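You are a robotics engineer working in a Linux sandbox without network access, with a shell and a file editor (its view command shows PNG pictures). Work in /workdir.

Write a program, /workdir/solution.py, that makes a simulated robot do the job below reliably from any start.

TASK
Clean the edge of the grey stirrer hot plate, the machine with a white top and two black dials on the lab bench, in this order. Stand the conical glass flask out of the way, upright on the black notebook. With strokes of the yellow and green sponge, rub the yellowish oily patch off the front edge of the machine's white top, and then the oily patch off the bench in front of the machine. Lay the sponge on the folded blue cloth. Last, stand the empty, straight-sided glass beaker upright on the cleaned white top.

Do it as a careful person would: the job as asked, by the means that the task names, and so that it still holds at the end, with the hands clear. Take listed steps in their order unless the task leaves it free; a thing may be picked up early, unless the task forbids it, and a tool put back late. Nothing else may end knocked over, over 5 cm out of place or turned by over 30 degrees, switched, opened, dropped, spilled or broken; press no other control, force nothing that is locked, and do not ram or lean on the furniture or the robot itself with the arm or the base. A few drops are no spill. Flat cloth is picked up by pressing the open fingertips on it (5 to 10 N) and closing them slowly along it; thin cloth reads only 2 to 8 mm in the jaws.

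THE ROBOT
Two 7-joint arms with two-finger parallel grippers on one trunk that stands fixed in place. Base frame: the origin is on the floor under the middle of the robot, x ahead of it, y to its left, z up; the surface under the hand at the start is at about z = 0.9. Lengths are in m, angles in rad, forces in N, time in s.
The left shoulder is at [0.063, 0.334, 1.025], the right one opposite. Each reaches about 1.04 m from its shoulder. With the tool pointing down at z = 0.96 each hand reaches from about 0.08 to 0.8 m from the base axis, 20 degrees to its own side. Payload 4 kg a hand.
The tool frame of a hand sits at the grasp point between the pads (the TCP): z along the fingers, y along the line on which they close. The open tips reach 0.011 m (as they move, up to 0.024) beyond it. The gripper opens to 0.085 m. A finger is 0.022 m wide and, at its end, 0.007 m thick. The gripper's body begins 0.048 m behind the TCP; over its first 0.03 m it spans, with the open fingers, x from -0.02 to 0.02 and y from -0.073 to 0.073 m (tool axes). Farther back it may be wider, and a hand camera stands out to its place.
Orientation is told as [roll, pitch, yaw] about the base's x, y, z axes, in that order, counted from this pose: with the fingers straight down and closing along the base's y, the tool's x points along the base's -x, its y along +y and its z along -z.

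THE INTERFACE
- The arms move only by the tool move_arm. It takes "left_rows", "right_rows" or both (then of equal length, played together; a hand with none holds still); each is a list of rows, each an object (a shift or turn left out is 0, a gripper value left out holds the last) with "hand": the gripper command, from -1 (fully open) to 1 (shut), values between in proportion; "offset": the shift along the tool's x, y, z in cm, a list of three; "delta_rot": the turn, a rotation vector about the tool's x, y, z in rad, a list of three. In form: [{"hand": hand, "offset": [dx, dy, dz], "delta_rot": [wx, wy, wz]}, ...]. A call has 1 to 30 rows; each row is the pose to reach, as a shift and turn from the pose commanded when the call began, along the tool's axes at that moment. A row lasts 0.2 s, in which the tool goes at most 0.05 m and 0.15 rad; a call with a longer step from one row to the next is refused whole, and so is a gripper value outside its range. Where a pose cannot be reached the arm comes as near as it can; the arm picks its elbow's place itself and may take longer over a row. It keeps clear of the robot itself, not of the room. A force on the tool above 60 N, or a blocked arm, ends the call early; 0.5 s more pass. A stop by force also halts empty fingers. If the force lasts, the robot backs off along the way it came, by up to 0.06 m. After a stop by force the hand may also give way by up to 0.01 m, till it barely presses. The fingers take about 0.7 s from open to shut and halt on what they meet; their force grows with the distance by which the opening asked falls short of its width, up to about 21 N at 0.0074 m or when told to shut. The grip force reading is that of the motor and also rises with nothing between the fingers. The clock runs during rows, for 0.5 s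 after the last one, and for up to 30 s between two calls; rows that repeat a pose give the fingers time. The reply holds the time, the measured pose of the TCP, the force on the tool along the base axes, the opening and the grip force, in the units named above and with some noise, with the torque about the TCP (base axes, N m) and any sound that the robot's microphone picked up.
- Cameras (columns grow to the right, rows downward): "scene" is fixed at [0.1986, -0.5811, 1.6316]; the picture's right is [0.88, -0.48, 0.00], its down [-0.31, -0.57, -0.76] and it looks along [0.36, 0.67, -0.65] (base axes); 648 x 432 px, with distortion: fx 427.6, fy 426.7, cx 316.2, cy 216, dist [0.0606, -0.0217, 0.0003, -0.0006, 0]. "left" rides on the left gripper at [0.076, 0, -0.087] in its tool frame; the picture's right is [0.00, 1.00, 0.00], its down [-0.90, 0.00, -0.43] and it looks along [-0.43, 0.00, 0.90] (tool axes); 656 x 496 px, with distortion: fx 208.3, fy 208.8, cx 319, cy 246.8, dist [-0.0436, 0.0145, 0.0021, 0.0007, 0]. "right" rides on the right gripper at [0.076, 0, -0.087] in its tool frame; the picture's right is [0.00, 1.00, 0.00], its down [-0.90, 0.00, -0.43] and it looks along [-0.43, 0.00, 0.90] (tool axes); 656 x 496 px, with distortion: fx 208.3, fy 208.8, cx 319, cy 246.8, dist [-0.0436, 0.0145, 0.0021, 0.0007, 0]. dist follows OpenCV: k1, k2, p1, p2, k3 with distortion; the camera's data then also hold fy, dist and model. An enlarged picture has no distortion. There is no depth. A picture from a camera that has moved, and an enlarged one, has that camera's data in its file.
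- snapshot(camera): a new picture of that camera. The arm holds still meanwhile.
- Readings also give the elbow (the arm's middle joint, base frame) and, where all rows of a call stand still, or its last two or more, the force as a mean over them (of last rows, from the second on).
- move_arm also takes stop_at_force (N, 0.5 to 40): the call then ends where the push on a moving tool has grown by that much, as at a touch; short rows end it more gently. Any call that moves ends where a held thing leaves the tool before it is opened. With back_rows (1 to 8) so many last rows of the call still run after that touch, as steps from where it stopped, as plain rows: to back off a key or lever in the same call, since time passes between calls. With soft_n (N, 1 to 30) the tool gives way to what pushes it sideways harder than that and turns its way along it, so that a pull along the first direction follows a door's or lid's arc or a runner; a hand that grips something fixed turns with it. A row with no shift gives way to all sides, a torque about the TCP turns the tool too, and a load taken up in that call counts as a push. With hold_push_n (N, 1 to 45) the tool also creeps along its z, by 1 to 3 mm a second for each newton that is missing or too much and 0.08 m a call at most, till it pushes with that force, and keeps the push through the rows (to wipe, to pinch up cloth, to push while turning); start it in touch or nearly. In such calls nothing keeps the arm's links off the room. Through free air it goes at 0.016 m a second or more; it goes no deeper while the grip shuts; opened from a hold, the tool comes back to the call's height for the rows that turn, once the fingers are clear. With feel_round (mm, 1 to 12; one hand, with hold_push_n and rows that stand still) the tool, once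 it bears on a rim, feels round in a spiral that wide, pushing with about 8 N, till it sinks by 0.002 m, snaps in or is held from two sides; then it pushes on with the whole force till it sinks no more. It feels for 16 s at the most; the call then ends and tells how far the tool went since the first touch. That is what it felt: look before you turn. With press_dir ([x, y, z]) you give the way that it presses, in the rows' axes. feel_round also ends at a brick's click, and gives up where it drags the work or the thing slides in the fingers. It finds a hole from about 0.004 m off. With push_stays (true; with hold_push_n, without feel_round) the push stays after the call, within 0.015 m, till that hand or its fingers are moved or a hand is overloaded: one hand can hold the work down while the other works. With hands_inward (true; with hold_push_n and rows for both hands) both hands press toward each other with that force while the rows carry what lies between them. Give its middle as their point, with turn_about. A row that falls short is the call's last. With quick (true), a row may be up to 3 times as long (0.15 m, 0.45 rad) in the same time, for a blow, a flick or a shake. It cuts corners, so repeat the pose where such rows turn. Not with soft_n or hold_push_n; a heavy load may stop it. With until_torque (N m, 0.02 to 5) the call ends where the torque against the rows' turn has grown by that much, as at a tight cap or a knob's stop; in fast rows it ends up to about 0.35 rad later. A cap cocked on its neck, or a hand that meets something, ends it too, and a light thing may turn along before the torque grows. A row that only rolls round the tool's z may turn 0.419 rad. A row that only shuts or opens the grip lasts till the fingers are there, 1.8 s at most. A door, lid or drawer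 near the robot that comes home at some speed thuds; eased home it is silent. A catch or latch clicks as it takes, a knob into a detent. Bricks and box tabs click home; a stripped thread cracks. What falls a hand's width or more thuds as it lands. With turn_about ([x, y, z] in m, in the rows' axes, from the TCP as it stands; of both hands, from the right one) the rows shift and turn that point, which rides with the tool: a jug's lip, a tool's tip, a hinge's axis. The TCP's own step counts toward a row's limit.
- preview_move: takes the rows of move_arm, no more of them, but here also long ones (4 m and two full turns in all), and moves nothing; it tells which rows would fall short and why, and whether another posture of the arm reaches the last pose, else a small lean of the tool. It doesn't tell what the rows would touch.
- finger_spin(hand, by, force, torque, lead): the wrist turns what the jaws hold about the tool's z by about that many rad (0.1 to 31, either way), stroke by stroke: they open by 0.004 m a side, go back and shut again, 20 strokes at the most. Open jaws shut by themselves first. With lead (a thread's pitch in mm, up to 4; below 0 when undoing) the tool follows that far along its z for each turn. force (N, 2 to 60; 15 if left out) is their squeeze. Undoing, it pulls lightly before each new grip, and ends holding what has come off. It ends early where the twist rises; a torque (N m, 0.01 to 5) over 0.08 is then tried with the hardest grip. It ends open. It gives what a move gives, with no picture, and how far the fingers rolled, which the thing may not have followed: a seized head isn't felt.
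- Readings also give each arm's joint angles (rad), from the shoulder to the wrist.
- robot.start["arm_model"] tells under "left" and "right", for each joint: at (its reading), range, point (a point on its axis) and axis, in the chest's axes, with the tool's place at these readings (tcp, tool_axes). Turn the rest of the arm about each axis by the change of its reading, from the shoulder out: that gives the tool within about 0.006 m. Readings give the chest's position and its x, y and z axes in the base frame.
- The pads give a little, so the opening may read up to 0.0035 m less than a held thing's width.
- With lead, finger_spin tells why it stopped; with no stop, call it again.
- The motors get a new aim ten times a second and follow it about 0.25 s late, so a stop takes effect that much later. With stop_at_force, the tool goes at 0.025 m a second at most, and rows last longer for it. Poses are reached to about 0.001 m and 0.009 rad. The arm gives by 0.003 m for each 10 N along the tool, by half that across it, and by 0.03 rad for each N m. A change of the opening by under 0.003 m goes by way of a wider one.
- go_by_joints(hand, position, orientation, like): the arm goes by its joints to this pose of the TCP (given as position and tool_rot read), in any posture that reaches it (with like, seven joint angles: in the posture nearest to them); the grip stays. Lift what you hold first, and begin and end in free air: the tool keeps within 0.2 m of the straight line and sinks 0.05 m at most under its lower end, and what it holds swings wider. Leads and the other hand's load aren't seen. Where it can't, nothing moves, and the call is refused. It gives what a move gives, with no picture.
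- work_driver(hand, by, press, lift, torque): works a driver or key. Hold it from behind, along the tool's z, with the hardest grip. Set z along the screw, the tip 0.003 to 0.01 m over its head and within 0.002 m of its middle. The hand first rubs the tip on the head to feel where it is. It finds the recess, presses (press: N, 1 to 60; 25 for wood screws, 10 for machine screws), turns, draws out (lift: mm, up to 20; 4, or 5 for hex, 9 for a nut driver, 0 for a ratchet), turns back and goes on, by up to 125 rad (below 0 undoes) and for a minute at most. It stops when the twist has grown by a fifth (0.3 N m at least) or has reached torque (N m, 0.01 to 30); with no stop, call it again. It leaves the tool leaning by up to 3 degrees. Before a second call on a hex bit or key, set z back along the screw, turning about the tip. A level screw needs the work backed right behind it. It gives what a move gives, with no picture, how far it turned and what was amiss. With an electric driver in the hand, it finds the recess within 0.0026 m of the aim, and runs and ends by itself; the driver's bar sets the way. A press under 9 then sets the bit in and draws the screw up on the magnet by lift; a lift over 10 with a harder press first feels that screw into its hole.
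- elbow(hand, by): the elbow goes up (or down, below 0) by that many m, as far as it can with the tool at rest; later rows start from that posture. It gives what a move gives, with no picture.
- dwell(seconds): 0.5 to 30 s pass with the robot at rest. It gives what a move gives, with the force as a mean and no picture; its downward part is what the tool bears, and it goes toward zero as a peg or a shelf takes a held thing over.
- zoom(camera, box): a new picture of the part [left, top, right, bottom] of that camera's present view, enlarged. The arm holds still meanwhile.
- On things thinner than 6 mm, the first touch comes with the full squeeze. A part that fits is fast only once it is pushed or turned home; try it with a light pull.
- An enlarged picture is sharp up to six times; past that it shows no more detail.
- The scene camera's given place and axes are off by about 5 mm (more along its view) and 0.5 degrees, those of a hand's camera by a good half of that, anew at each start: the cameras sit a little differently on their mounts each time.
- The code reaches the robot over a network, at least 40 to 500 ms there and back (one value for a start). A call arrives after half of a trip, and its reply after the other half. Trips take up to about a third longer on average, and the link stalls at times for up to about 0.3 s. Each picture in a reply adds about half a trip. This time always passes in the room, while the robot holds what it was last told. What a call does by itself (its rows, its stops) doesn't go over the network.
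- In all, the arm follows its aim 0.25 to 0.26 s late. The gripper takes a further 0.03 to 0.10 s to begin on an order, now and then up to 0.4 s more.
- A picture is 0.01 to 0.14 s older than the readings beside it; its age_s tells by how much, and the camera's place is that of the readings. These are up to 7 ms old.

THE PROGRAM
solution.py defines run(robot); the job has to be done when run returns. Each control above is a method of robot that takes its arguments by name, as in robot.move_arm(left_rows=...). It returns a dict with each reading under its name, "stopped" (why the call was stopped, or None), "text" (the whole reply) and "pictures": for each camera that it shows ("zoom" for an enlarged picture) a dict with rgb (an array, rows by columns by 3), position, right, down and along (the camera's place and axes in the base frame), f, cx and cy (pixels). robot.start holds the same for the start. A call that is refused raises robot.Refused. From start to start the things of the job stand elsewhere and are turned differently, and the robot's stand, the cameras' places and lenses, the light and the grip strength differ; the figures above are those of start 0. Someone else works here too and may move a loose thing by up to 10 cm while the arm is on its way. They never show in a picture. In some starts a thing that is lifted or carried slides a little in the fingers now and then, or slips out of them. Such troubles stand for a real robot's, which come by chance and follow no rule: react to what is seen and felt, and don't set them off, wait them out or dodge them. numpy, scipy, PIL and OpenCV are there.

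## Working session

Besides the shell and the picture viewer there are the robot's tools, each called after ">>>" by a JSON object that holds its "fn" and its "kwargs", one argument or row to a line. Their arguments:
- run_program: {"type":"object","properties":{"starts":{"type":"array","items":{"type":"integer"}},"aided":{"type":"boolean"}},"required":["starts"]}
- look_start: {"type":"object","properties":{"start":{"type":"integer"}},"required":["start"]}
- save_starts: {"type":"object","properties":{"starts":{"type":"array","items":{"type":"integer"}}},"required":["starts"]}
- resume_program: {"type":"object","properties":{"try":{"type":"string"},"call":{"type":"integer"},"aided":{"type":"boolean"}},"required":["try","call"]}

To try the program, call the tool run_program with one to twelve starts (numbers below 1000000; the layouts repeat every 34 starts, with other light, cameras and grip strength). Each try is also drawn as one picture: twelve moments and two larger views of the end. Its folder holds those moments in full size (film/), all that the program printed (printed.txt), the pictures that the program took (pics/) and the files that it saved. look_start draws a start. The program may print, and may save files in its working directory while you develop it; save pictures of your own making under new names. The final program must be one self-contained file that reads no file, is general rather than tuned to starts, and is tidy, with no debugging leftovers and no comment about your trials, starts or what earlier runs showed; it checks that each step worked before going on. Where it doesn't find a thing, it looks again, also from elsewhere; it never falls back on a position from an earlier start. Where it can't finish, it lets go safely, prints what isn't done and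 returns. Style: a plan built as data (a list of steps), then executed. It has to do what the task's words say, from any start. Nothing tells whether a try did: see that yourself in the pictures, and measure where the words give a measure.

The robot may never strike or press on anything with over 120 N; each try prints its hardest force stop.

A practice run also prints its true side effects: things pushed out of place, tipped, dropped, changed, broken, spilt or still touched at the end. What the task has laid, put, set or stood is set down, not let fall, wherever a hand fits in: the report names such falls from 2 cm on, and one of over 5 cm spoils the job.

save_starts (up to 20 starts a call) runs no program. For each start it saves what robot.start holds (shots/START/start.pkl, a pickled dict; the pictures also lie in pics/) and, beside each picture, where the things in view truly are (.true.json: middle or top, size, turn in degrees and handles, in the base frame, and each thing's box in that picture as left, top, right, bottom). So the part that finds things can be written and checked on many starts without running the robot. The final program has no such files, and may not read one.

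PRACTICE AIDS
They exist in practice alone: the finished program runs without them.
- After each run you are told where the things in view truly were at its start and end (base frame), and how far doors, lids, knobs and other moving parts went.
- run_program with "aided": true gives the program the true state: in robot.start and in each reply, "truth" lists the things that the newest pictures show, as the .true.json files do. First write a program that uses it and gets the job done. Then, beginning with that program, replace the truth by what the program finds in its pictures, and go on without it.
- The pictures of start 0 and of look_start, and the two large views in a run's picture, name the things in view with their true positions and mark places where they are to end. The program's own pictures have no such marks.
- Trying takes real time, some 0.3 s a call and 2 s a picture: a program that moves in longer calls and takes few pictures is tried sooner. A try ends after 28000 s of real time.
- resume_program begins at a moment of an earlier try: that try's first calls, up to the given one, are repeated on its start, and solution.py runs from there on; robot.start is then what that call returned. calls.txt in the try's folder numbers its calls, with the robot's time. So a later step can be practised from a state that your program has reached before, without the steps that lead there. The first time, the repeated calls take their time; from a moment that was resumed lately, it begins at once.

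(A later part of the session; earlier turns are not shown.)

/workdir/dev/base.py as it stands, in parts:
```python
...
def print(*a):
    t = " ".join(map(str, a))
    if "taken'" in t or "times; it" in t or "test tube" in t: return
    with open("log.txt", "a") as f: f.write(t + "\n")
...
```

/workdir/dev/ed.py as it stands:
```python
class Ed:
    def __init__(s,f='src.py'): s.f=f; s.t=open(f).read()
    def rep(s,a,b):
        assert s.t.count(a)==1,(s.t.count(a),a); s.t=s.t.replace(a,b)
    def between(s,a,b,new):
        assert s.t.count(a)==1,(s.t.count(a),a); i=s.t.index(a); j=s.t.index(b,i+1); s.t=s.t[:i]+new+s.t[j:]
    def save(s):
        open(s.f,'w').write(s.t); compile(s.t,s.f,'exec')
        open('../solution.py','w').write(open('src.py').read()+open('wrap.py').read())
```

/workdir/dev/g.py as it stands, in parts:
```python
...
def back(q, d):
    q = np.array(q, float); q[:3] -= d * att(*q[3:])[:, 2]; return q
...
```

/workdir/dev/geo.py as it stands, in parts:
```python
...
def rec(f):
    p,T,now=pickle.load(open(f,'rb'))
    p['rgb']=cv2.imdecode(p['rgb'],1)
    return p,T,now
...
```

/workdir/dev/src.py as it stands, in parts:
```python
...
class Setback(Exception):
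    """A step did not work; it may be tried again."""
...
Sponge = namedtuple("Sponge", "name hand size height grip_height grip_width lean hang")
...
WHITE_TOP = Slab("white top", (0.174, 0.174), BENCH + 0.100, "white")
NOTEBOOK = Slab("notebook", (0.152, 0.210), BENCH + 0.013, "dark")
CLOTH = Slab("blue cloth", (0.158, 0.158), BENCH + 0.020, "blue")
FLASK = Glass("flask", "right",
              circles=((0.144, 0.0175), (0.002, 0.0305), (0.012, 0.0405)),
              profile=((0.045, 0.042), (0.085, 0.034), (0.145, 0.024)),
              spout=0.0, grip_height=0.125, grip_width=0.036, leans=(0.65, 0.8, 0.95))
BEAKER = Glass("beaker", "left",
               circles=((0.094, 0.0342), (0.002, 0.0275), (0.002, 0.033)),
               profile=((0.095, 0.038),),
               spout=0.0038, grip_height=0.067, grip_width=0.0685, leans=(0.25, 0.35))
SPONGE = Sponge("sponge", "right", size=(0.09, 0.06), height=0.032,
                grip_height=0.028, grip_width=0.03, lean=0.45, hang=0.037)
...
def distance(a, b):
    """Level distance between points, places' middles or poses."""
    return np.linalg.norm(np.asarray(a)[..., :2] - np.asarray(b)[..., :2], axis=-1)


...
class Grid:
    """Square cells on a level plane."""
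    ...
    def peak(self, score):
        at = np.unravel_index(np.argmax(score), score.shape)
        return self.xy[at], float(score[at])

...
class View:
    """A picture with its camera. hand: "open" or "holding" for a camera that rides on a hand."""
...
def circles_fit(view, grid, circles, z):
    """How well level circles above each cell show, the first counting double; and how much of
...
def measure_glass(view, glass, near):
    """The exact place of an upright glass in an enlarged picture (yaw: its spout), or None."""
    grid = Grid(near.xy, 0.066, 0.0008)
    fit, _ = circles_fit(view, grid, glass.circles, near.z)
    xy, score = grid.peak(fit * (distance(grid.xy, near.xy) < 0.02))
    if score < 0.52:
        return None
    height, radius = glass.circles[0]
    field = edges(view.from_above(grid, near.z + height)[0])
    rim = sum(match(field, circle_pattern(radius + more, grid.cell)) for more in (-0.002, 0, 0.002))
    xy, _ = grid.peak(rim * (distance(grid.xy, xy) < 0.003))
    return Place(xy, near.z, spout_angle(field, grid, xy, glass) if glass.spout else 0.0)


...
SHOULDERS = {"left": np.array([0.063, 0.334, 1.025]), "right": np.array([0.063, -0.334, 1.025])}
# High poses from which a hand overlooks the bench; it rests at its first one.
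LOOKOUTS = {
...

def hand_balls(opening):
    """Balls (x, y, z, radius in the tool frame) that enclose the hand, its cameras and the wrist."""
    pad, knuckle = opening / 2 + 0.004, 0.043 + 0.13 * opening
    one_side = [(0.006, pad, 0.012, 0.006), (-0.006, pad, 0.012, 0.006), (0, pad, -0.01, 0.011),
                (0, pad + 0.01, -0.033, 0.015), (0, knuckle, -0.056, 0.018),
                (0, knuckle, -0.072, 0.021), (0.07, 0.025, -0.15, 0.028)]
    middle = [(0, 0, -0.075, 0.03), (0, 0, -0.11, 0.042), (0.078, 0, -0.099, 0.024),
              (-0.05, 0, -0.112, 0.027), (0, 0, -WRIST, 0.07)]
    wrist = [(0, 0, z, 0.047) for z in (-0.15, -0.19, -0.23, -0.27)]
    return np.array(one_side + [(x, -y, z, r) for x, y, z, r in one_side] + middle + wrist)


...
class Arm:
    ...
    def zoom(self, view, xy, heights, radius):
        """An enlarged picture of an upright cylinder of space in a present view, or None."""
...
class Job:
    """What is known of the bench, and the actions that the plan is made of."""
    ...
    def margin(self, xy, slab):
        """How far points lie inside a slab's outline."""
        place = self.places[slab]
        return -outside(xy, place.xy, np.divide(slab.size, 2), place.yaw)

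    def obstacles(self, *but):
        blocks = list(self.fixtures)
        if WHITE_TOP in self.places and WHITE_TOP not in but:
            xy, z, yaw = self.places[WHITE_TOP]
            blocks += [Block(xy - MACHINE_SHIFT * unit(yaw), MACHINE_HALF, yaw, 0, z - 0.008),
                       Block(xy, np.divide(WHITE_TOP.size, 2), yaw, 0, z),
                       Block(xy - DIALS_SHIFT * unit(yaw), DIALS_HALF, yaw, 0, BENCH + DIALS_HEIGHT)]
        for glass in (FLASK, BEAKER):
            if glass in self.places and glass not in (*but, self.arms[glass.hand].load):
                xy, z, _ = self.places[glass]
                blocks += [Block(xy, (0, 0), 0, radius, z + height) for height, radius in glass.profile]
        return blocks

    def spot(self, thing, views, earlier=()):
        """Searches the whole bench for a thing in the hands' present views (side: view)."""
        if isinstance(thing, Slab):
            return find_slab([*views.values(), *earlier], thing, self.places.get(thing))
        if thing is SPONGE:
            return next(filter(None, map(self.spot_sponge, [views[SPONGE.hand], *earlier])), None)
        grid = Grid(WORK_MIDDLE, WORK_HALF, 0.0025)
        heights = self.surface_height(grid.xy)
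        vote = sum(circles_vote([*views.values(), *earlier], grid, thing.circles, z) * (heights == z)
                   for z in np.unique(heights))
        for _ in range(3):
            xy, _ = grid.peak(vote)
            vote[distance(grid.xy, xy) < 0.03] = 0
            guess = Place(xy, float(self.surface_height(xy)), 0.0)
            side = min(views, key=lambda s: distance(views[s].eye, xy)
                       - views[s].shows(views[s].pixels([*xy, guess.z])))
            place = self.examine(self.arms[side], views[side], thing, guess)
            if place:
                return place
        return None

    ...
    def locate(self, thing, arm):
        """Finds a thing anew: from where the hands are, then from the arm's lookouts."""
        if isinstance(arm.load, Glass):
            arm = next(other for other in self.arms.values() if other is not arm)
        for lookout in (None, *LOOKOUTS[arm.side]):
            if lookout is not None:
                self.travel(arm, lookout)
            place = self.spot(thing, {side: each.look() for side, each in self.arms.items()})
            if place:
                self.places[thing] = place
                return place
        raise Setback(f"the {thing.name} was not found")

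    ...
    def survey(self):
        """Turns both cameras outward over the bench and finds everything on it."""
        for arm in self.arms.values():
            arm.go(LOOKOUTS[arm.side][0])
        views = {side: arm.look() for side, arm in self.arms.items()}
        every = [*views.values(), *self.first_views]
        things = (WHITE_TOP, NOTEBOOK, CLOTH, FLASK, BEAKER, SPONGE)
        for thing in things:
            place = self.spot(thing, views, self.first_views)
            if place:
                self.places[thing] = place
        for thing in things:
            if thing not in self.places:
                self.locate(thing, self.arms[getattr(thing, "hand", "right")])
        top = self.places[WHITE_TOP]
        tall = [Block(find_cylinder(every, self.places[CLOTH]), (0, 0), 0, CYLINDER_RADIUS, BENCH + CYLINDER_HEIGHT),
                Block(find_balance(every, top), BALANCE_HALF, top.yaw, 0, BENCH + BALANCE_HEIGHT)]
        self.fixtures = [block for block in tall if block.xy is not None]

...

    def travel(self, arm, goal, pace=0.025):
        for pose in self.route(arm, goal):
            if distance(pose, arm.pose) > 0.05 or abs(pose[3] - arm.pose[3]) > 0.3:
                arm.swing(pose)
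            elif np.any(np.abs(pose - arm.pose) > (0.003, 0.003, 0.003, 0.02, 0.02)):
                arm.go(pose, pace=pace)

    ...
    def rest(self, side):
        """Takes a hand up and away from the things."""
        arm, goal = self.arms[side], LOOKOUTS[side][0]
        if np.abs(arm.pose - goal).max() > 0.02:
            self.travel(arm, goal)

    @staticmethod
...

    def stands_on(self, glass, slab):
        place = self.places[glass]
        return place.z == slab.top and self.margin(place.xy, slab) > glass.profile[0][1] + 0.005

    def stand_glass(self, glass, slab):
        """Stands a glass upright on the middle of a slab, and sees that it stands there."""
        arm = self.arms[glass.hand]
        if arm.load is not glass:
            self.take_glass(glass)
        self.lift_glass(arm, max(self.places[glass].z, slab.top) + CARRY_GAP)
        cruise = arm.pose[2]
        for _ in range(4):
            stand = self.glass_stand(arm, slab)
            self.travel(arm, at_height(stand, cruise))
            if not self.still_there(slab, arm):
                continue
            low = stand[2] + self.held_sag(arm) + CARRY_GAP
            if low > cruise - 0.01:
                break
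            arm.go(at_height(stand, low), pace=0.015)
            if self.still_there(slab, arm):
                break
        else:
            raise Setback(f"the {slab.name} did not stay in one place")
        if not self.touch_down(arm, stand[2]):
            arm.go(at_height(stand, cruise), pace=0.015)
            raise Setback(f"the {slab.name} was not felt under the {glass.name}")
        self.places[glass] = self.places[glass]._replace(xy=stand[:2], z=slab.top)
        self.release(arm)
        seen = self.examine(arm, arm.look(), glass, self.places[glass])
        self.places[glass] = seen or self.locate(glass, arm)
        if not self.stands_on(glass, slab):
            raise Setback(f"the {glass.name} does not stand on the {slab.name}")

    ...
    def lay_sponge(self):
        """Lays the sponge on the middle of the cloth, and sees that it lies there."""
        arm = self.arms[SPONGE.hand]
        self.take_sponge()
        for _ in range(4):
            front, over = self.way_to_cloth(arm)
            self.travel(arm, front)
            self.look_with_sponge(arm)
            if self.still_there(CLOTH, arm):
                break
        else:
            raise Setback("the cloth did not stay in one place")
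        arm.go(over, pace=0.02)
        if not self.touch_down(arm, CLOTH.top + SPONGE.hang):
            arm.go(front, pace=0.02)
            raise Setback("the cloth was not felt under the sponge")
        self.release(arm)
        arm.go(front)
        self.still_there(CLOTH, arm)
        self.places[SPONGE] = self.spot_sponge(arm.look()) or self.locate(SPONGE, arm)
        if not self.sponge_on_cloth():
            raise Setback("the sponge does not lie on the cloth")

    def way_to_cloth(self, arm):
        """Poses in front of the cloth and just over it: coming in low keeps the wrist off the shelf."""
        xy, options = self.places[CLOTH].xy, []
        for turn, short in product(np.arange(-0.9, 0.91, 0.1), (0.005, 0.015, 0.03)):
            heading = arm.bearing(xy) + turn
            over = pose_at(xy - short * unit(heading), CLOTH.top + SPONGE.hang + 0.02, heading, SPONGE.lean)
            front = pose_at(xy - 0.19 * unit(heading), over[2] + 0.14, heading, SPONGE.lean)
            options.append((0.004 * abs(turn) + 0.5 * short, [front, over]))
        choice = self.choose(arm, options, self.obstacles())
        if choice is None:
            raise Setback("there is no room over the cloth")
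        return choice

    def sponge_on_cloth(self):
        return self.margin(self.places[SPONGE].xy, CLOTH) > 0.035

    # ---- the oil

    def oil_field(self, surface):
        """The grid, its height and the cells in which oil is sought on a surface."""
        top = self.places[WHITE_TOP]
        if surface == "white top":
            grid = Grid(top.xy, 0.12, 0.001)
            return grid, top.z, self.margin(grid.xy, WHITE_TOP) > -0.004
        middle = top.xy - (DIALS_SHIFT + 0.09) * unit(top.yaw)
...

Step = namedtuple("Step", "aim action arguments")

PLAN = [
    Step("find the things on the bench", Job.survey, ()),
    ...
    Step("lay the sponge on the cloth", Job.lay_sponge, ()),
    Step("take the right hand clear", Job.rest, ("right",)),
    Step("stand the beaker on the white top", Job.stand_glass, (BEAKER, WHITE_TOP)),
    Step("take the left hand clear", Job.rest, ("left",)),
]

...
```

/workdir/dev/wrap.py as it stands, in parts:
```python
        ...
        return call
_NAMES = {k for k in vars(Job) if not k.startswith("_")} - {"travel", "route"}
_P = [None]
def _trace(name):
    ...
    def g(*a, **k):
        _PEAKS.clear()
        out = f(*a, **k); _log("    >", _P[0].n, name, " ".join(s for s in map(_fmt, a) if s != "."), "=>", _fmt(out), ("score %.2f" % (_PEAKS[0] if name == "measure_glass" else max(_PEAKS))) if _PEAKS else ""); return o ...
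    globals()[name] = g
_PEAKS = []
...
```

View /workdir/dev/m1.png

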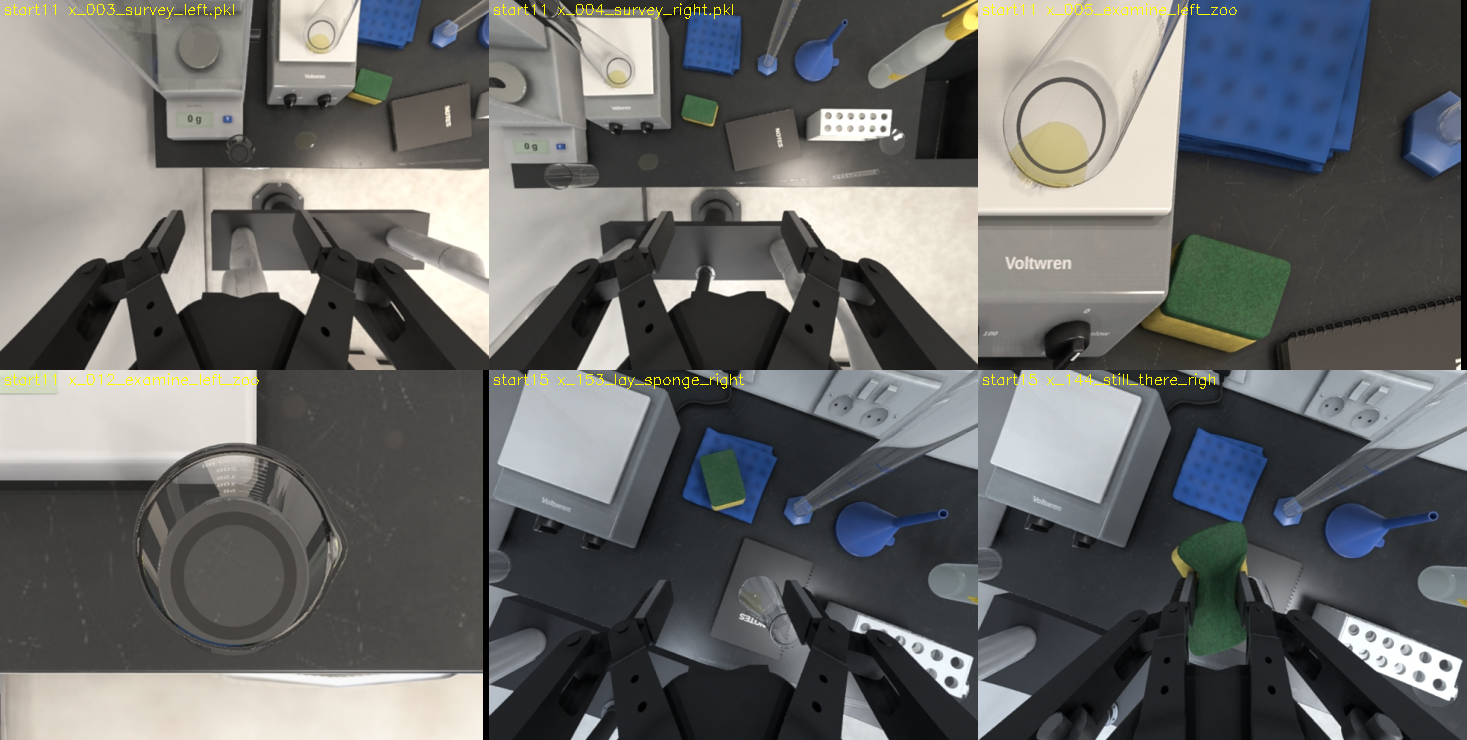

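```bash
cd /workdir/dev; cat > e9.py <<'E'
from geo import *; import src as S
import re,sys
from multiprocessing import Pool
def one(d):
    out=[]
    for l in open(d+'/log.txt'):
        m=re.search(r'> (\d+) measure_glass (\w+) \((\S+) (\S+) z(\S+) .*score (\S+)',l)
        if not m or float(m[6])<0.45: continue
        f=glob.glob(d+'/x_%03d_*zoom.pkl'%int(m[1]))
        if not f: continue
        p,T,now=rec(f[0]); v=S.View(p,'open'); xy=np.array([float(m[3]),float(m[4])]); z=float(m[5])
        g=S.Grid(xy,0.066,0.0008)
        sc={k.name:g.peak(S.circles_fit(v,g,k.circles,z)[0]*(S.distance(g.xy,xy)<0.02))[1] for k in (S.FLASK,S.BEAKER)}
        tr=[n for n,t in T.items() if ('flask' in n or 'beaker' in n) and 'centre' in t and S.distance(t['centre'],xy)<0.03]
        out.append((m[2],tuple(tr),round(sc['flask'],2),round(sc['beaker'],2),round(z,2),d.split('/')[-1],m[1]))
    return out
if __name__=='__main__':
    R=sum(Pool(4).map(one,glob.glob('/workdir/runs/01[23]_start*')),[])
    import collections
    G=collections.defaultdict(list)
    for r in R: G[r[0],r[1],r[4]].append(r[2:4])
    for k,v in G.items(): print(k,len(v),sorted(set(v),key=lambda a:abs(a[0]-a[1]))[:12])
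E
python3 e9.py; nproc
```

```text
('flask', ('conical flask',), 1.0) 40 [(0.55, 0.39), (0.57, 0.39), (0.83, 0.65), (0.84, 0.65), (0.82, 0.63), (0.83, 0.64), (0.85, 0.65), (0.81, 0.61), (0.83, 0.62), (0.84, 0.63), (0.82, 0.61), (0.83, 0.61)]
('beaker', ('lab beaker',), 0.9) 60 [(0.63, 0.83), (0.63, 0.84), (0.53, 0.77), (0.62, 0.87), (0.47, 0.73), (0.47, 0.74), (0.53, 0.8), (0.42, 0.72), (0.42, 0.73), (0.45, 0.77), (0.41, 0.73), (0.44, 0.77)]
('flask', ('conical flask',), 0.91) 15 [(0.59, 0.38), (0.62, 0.32), (0.63, 0.32), (0.59, 0.27), (0.6, 0.26), (0.56, 0.22), (0.6, 0.24), (0.61, 0.24), (0.61, 0.23), (0.6, 0.21), (0.62, 0.23), (0.63, 0.24)]
('beaker', ('lab beaker',), 1.0) 14 [(0.51, 0.92), (0.51, 0.93), (0.52, 0.95), (0.5, 0.94), (0.49, 0.94), (0.5, 0.95), (0.48, 0.95), (0.46, 0.95), (0.47, 0.96)]
('beaker', ('conical flask',), 1.0) 1 [(0.64, 0.48)]
('flask', ('lab beaker',), 0.9) 26 [(0.62, 0.86), (0.62, 0.87), (0.57, 0.87), (0.46, 0.77)]
2
```

```bash
cd /workdir; grep -n "beaker" runs/009_start4/log.txt | grep -E "\*|rim_sag" | cut -c1-140 | tail -32; cat runs/009_start4/printed.txt | cut -c1-200; echo; grep -n "STEP stand the beaker" -A45 runs/012_start9/log.txt | cut -c1-130 | sed -n 14,50p
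```

```text
158:    > 104 rim_sag beaker [0.3392, 0.2043, 1.0907, -0.4578, 0.25] => 0.0030 
159:      * lab beaker [0.379, 0.316, 1.072] 0 168.0
164:      * lab beaker [0.345, 0.201, 1.007] 1 -172.0
166:      * lab beaker [0.344, 0.202, 0.948] 0 -172.0
208:    > 136 rim_sag beaker [0.3423, 0.2017, 0.9661, -0.4436, 0.246] => 0.0000 
210:      * lab beaker [0.346, 0.201, 1.011] 0 -172.0
212:    > 139 rim_sag beaker [0.3438, 0.2013, 1.0301, -0.4436, 0.248] => 0.0000 
213:      * lab beaker [0.345, 0.204, 1.072] 0 -172.0
215:    > 141 rim_sag beaker [0.3433, 0.2038, 1.0909, -0.4436, 0.248] => 0.0000 
216:      * lab beaker [0.379, 0.314, 1.072] 0 168.0
221:      * lab beaker [0.342, 0.203, 1.006] 0 -172.0
223:      * lab beaker [0.342, 0.203, 0.948] 0 -172.0
266:    > 173 rim_sag beaker [0.3415, 0.2046, 0.9668, -0.4461, 0.249] => 0.0000 
268:      * lab beaker [0.343, 0.204, 1.009] 0 -172.0
270:    > 176 rim_sag beaker [0.341, 0.2037, 1.0293, -0.4459, 0.249] => 0.0000 
271:      * lab beaker [0.343, 0.206, 1.071] 0 -172.0
273:    > 178 rim_sag beaker [0.3414, 0.2055, 1.0909, -0.4463, 0.248] => 0.0030 
274:      * lab beaker [0.378, 0.316, 1.073] 1 168.0
279:      * lab beaker [0.343, 0.203, 1.006] 0 -168.0
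281:      * lab beaker [0.344, 0.205, 0.948] 0 -168.0
322:    > 210 rim_sag beaker [0.3425, 0.2038, 0.9666, -0.4403, 0.25] => 0.0000 
324:      * lab beaker [0.344, 0.203, 1.01] 0 -168.0
326:    > 213 rim_sag beaker [0.3422, 0.2029, 1.0294, -0.4403, 0.25] => 0.0000 
327:      * lab beaker [0.343, 0.205, 1.073] 0 -164.0
329:    > 215 rim_sag beaker [0.3419, 0.204, 1.0925, -0.4403, 0.25] => 0.0030 
330:      * lab beaker [0.378, 0.318, 1.072] 0 175.0
335:      * lab beaker [0.344, 0.207, 1.008] 0 -164.0
337:      * lab beaker [0.345, 0.207, 0.948] 0 -164.0
379:    > 247 rim_sag beaker [0.3429, 0.2062, 0.9663, -0.4346, 0.248] => 0.0000 
381:      * lab beaker [0.345, 0.208, 1.01] 0 -164.0
383:    > 250 rim_sag beaker [0.3436, 0.2071, 1.0294, -0.4326, 0.248] => 0.0000 
384:      * lab beaker [0.304, 0.295, 0.936] 89 -174.0
Could not rub the oil off the bench: there is no room for the strokes.
Could not rub the oil off the bench: there is no room for the strokes.
Could not rub the oil off the bench: there is no room for the strokes.
Could not rub the oil off the bench: there is no room for the strokes.
Could not rub the oil off the bench: stopped in row 9 (left hand): the held thing left the tool; the commanded pose is now the measured one.
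Not done: rub the oil off the bench; lay the sponge on the cloth; take the right hand clear; stand the beaker on the white top; take the left hand clear.

347-    > 224 rim_sag beaker [0.3282, 0.2697, 1.029, 0.2643, 0.249] => 0.0450 
348-SETBACK
349-STEP free the left hand
350-      * lab beaker [0.33, 0.267, 0.948] 1 60.0
351-  225 377.9 l touch_down 30 [0.3283, 0.2689, 1.0113] [-0.005, 0.248, -2.876] F [-0.8, -0.3, 1.3] w 0.0683 44.0 el [-0.03, 0.32
352-  226 378.9 l touch_down 23 [0.3287, 0.268, 1.0114] [0.0, 0.249, -2.876] F [-0.7, 0.2, 0.1] w 0.0683 43.2 el [-0.03, 0.32, 1.4
353-  227 380.4 l release 3 [0.3286, 0.2681, 1.0115] [0.009, 0.251, -2.875] F [0.6, 0.3, 0.7] w 0.0768 0.0 el [-0.03, 0.31, 1.44] 
354-  228 381.9 l release 3 [0.3286, 0.2681, 1.0115] [0.009, 0.251, -2.875] F [-0.7, 0.0, 0.4] w 0.0854 0.1 el [-0.03, 0.31, 1.44]
355-  229 384.0 l release 7 [0.3071, 0.2631, 1.0886] [0.0, 0.25, -2.876] F [0.4, 0.0, -0.1] w 0.0854 0.0 el [-0.07, 0.31, 1.42] q 
356-STEP free the right hand
357:STEP stand the beaker on the white top
358-    > choose glass_grasp [[0.3088, 0.2636, 1.0445, 0.2584, 0.25], [0.328, 0.2687, 0.967, 0.2584, 0.25], [0.328, 0.2687, 0.992,
359-  230 385.3 l line_up 3 [0.3074, 0.2635, 1.0429] [0.0, 0.248, -2.876] F [0.3, -0.9, -0.2] w 0.0854 0.1 el [-0.06, 0.31, 1.43] 
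360-    > 232 measure_glass beaker (0.3280 0.2687 z0.900 yaw246) => (0.3296 0.2639 z0.900 yaw240) score 0.80
361-    > 232 camera_skew [0.3074, 0.2635, 1.0429, 0.2656, 0.248] => [0.0003, -0.0012] 
362-  233 387.5 l take_glass 5 [0.3174, 0.2616, 1.022] [-0.002, 0.257, -2.885] F [0.1, 0.2, -0.6] w 0.0854 0.1 el [-0.04, 0.32, 1.
363-  234 390.5 l take_glass 12 [0.3308, 0.2662, 0.9654] [0.0, 0.248, -2.885] F [0.3, 0.5, 0.1] w 0.0854 0.1 el [0.01, 0.33, 1.44]
364-    > 235 rim_sag beaker [0.3308, 0.2662, 0.9654, 0.2566, 0.248] => 0.0030 
365-  236 392.6 l take_glass 3 [0.3308, 0.2661, 0.9658] [0.0, 0.25, -2.885] F [0.3, -0.7, 0.2] w 0.0676 43.6 el [0.01, 0.33, 1.44]
366-      * lab beaker [0.33, 0.265, 1.01] 0 59.0
367-  237 395.0 l lift_glass 9 [0.3302, 0.2659, 1.0287] [0.0, 0.25, -2.885] F [0.0, -0.2, -1.2] w 0.0676 43.8 el [-0.03, 0.32, 1.4
368-    > 238 rim_sag beaker [0.3302, 0.2659, 1.0287, 0.2566, 0.25] => 0.0060 
369-      * lab beaker [0.331, 0.265, 1.074] 0 59.0
370-  239 397.7 l lift_glass 9 [0.3317, 0.266, 1.0922] [0.0, 0.25, -2.885] F [0.0, -0.9, -1.6] w 0.0676 42.9 el [-0.05, 0.32, 1.43
371-    > 240 rim_sag beaker [0.3317, 0.266, 1.0922, 0.2566, 0.25] => 0.0060 
372-    > choose glass_stand [[0.574, 0.17, 1.067, -0.3106, 0.25], [0.5552, 0.176, 1.1445, -0.3106, 0.25]] room 0.0479
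373-      * lab beaker [0.392, 0.24, 1.074] 0 51.0
374-  241 400.5 l stand_glass J [0.3923, 0.2413, 1.0926] [-0.002, 0.255, -3.026] F [-0.1, -0.9, -2.0] w 0.0676 43.2 el [0.03, 0.35
375-      * lab beaker [0.452, 0.216, 1.073] 0 43.0
376-  242 401.9 l stand_glass J [0.453, 0.2175, 1.0918] [0.002, 0.255, 3.112] F [0.2, 0.8, -1.1] w 0.0676 43.7 el [0.08, 0.33, 1.4
377-      * lab beaker [0.513, 0.193, 1.073] 0 35.0
378-  243 403.3 l stand_glass J [0.5137, 0.1941, 1.0918] [-0.002, 0.249, 2.968] F [0.2, -0.2, -0.7] w 0.0676 44.3 el [0.14, 0.3, 1
379-      * lab beaker [0.573, 0.169, 1.074] 0 27.0
380-  244 404.7 l stand_glass J [0.5745, 0.1695, 1.0921] [0.002, 0.253, 2.834] F [-0.2, -0.5, -0.6] w 0.0676 44.2 el [0.2, 0.27, 1
381-    > 245 find_slab [.] white top (0.5740 0.1700 z1.000 yaw0) => (0.5740 0.1700 z1.000 yaw0) score 0.76
382-    > 246 rim_sag beaker [0.5745, 0.1695, 1.0921, -0.3081, 0.253] => 0.0030 
383-      * lab beaker [0.573, 0.168, 1.048] 0 27.0
```

```bash
cd /workdir/dev; cat > p1.py <<'E'
from ed import Ed
e=Ed()
e.rep('''    fit, _ = circles_fit(view, grid, glass.circles, near.z)
    xy, score = grid.peak(fit * (distance(grid.xy, near.xy) < 0.02))
    if score < 0.52:
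        return None
''','''    close = distance(grid.xy, near.xy) < 0.02
    fits = {kind: circles_fit(view, grid, kind.circles, near.z)[0] * close for kind in GLASSES}
    xy, score = grid.peak(fits[glass])
    if score < max(0.5, *(fit.max() for fit in fits.values())):
        return None
''')
e.rep('''SPONGE = Sponge("sponge"''','''GLASSES = (FLASK, BEAKER)
SPONGE = Sponge("sponge"''')
e.t=e.t.replace("for glass in (FLASK, BEAKER):","for glass in GLASSES:")
e.between('# High poses from which','\n\ndef hand_balls','''# High poses from which a hand overlooks the bench, and the ones in which it is out of the other's way.
LOOKOUTS = {
    "left": np.array([[0.30, 0.35, 1.26, 0, 0.35], [0.40, 0.20, 1.27, 0, 0.4],
                      [0.27, 0.22, 1.25, 0, 0.3]]),
    "right": np.array([[0.36, -0.10, 1.28, 0, 0.35], [0.48, -0.02, 1.27, 0, 0.45],
                       [0.36, -0.26, 1.26, 0, 0.35], [0.31, -0.05, 1.24, 0, 0.3]]),
}
RESTS = {"left": LOOKOUTS["left"][0], "right": np.array([0.36, -0.20, 1.28, 0, 0.4])}
''')
e.rep('''        arm, goal = self.arms[side], LOOKOUTS[side][0]
        if np.abs(arm.pose - goal).max() > 0.02:
            self.travel(arm, goal)
''','''        if np.abs(self.arms[side].pose - RESTS[side]).max() > 0.02:
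            self.travel(self.arms[side], RESTS[side])
''')
e.rep('''    def travel(self, arm, goal, pace=0.025):
''','''    def other(self, arm):
        return next(each for each in self.arms.values() if each is not arm)

    def travel(self, arm, goal, pace=0.025):
        """Takes a hand to a pose, round the obstacles; the other hand makes way if it is free."""
        other = self.other(arm)
        if other.load is None and distance(goal, other.pose) < 0.3 and goal is not RESTS[arm.side]:
            self.rest(other.side)
        if distance(goal, other.pose) < 0.13:
            raise Setback(f"the {other.side} hand is in the way")
''')
e.rep('''            arm = next(other for other in self.arms.values() if other is not arm)
''','''            arm = self.other(arm)
''')
e.rep('''            place = self.spot(thing, {side: each.look() for side, each in self.arms.items()})
''','''            place = self.spot(thing, self.look())
''')
e.rep('''        views = {side: arm.look() for side, arm in self.arms.items()}
''','''        views = self.look()
''')
e.rep('''    def spot(self, thing, views, earlier=()):''','''    def rests_on(self, thing, slab):
        """Whether a thing was last seen well within a slab's top."""
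        xy, z, _ = self.places[thing]
        return z == slab.top and self.margin(xy, slab) > (0.035 if thing is SPONGE else thing.profile[0][1])

    def look(self):
        return {side: arm.look() for side, arm in self.arms.items()}

    def spot(self, thing, views, earlier=()):''')
e.between('    def stands_on(self','    def stand_glass(','')
e.rep('self.stands_on(glass, slab)','self.rests_on(glass, slab)')
e.between('    def sponge_on_cloth(self','    # ---- the oil','')
e.rep('self.sponge_on_cloth()','self.rests_on(SPONGE, CLOTH)')
e.rep('(0.005, 0.015, 0.03)','(0, 0.012, 0.025)')
e.rep('''

Step = namedtuple(''','''
    # ---- the last look

    def review(self, *pairs):
        """With the hands clear, looks again at (thing, slab) pairs; what has left its slab goes back."""
        for side in self.arms:
            if self.arms[side].load is None:
                self.rest(side)
        views = self.look()
        for thing, slab in pairs:
            for each in (slab, thing):
                self.places[each] = self.spot(each, views) or self.places[each]
            if not self.rests_on(thing, slab):
                if thing is SPONGE:
                    self.lay_sponge()
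                else:
                    self.stand_glass(thing, slab)
                raise Setback(f"the {thing.name} had to be put back on the {slab.name}")


Step = namedtuple(''')
e.rep('''    Step("take the right hand clear", Job.rest, ("right",)),
''','''    Step("see that the flask and the sponge stay put", Job.review, ((FLASK, NOTEBOOK), (SPONGE, CLOTH))),
''')
e.rep('''    Step("take the left hand clear", Job.rest, ("left",)),
''','''    Step("see that all stays put with the hands clear", Job.review,
         ((FLASK, NOTEBOOK), (SPONGE, CLOTH), (BEAKER, WHITE_TOP))),
''')
e.save()
w=Ed('wrap.py')
w.rep('(_PEAKS[0] if name','(_PEAKS[0] if name')
w.rep('{"travel", "route"}','{"travel", "route", "look", "other"}')
w.save()
E
python3 p1.py; df -h /workdir | tail -1; du -sh ../runs
```

```text
/dev/vda        252G  3.0G   79G   4% /
1.6G	../runs
```

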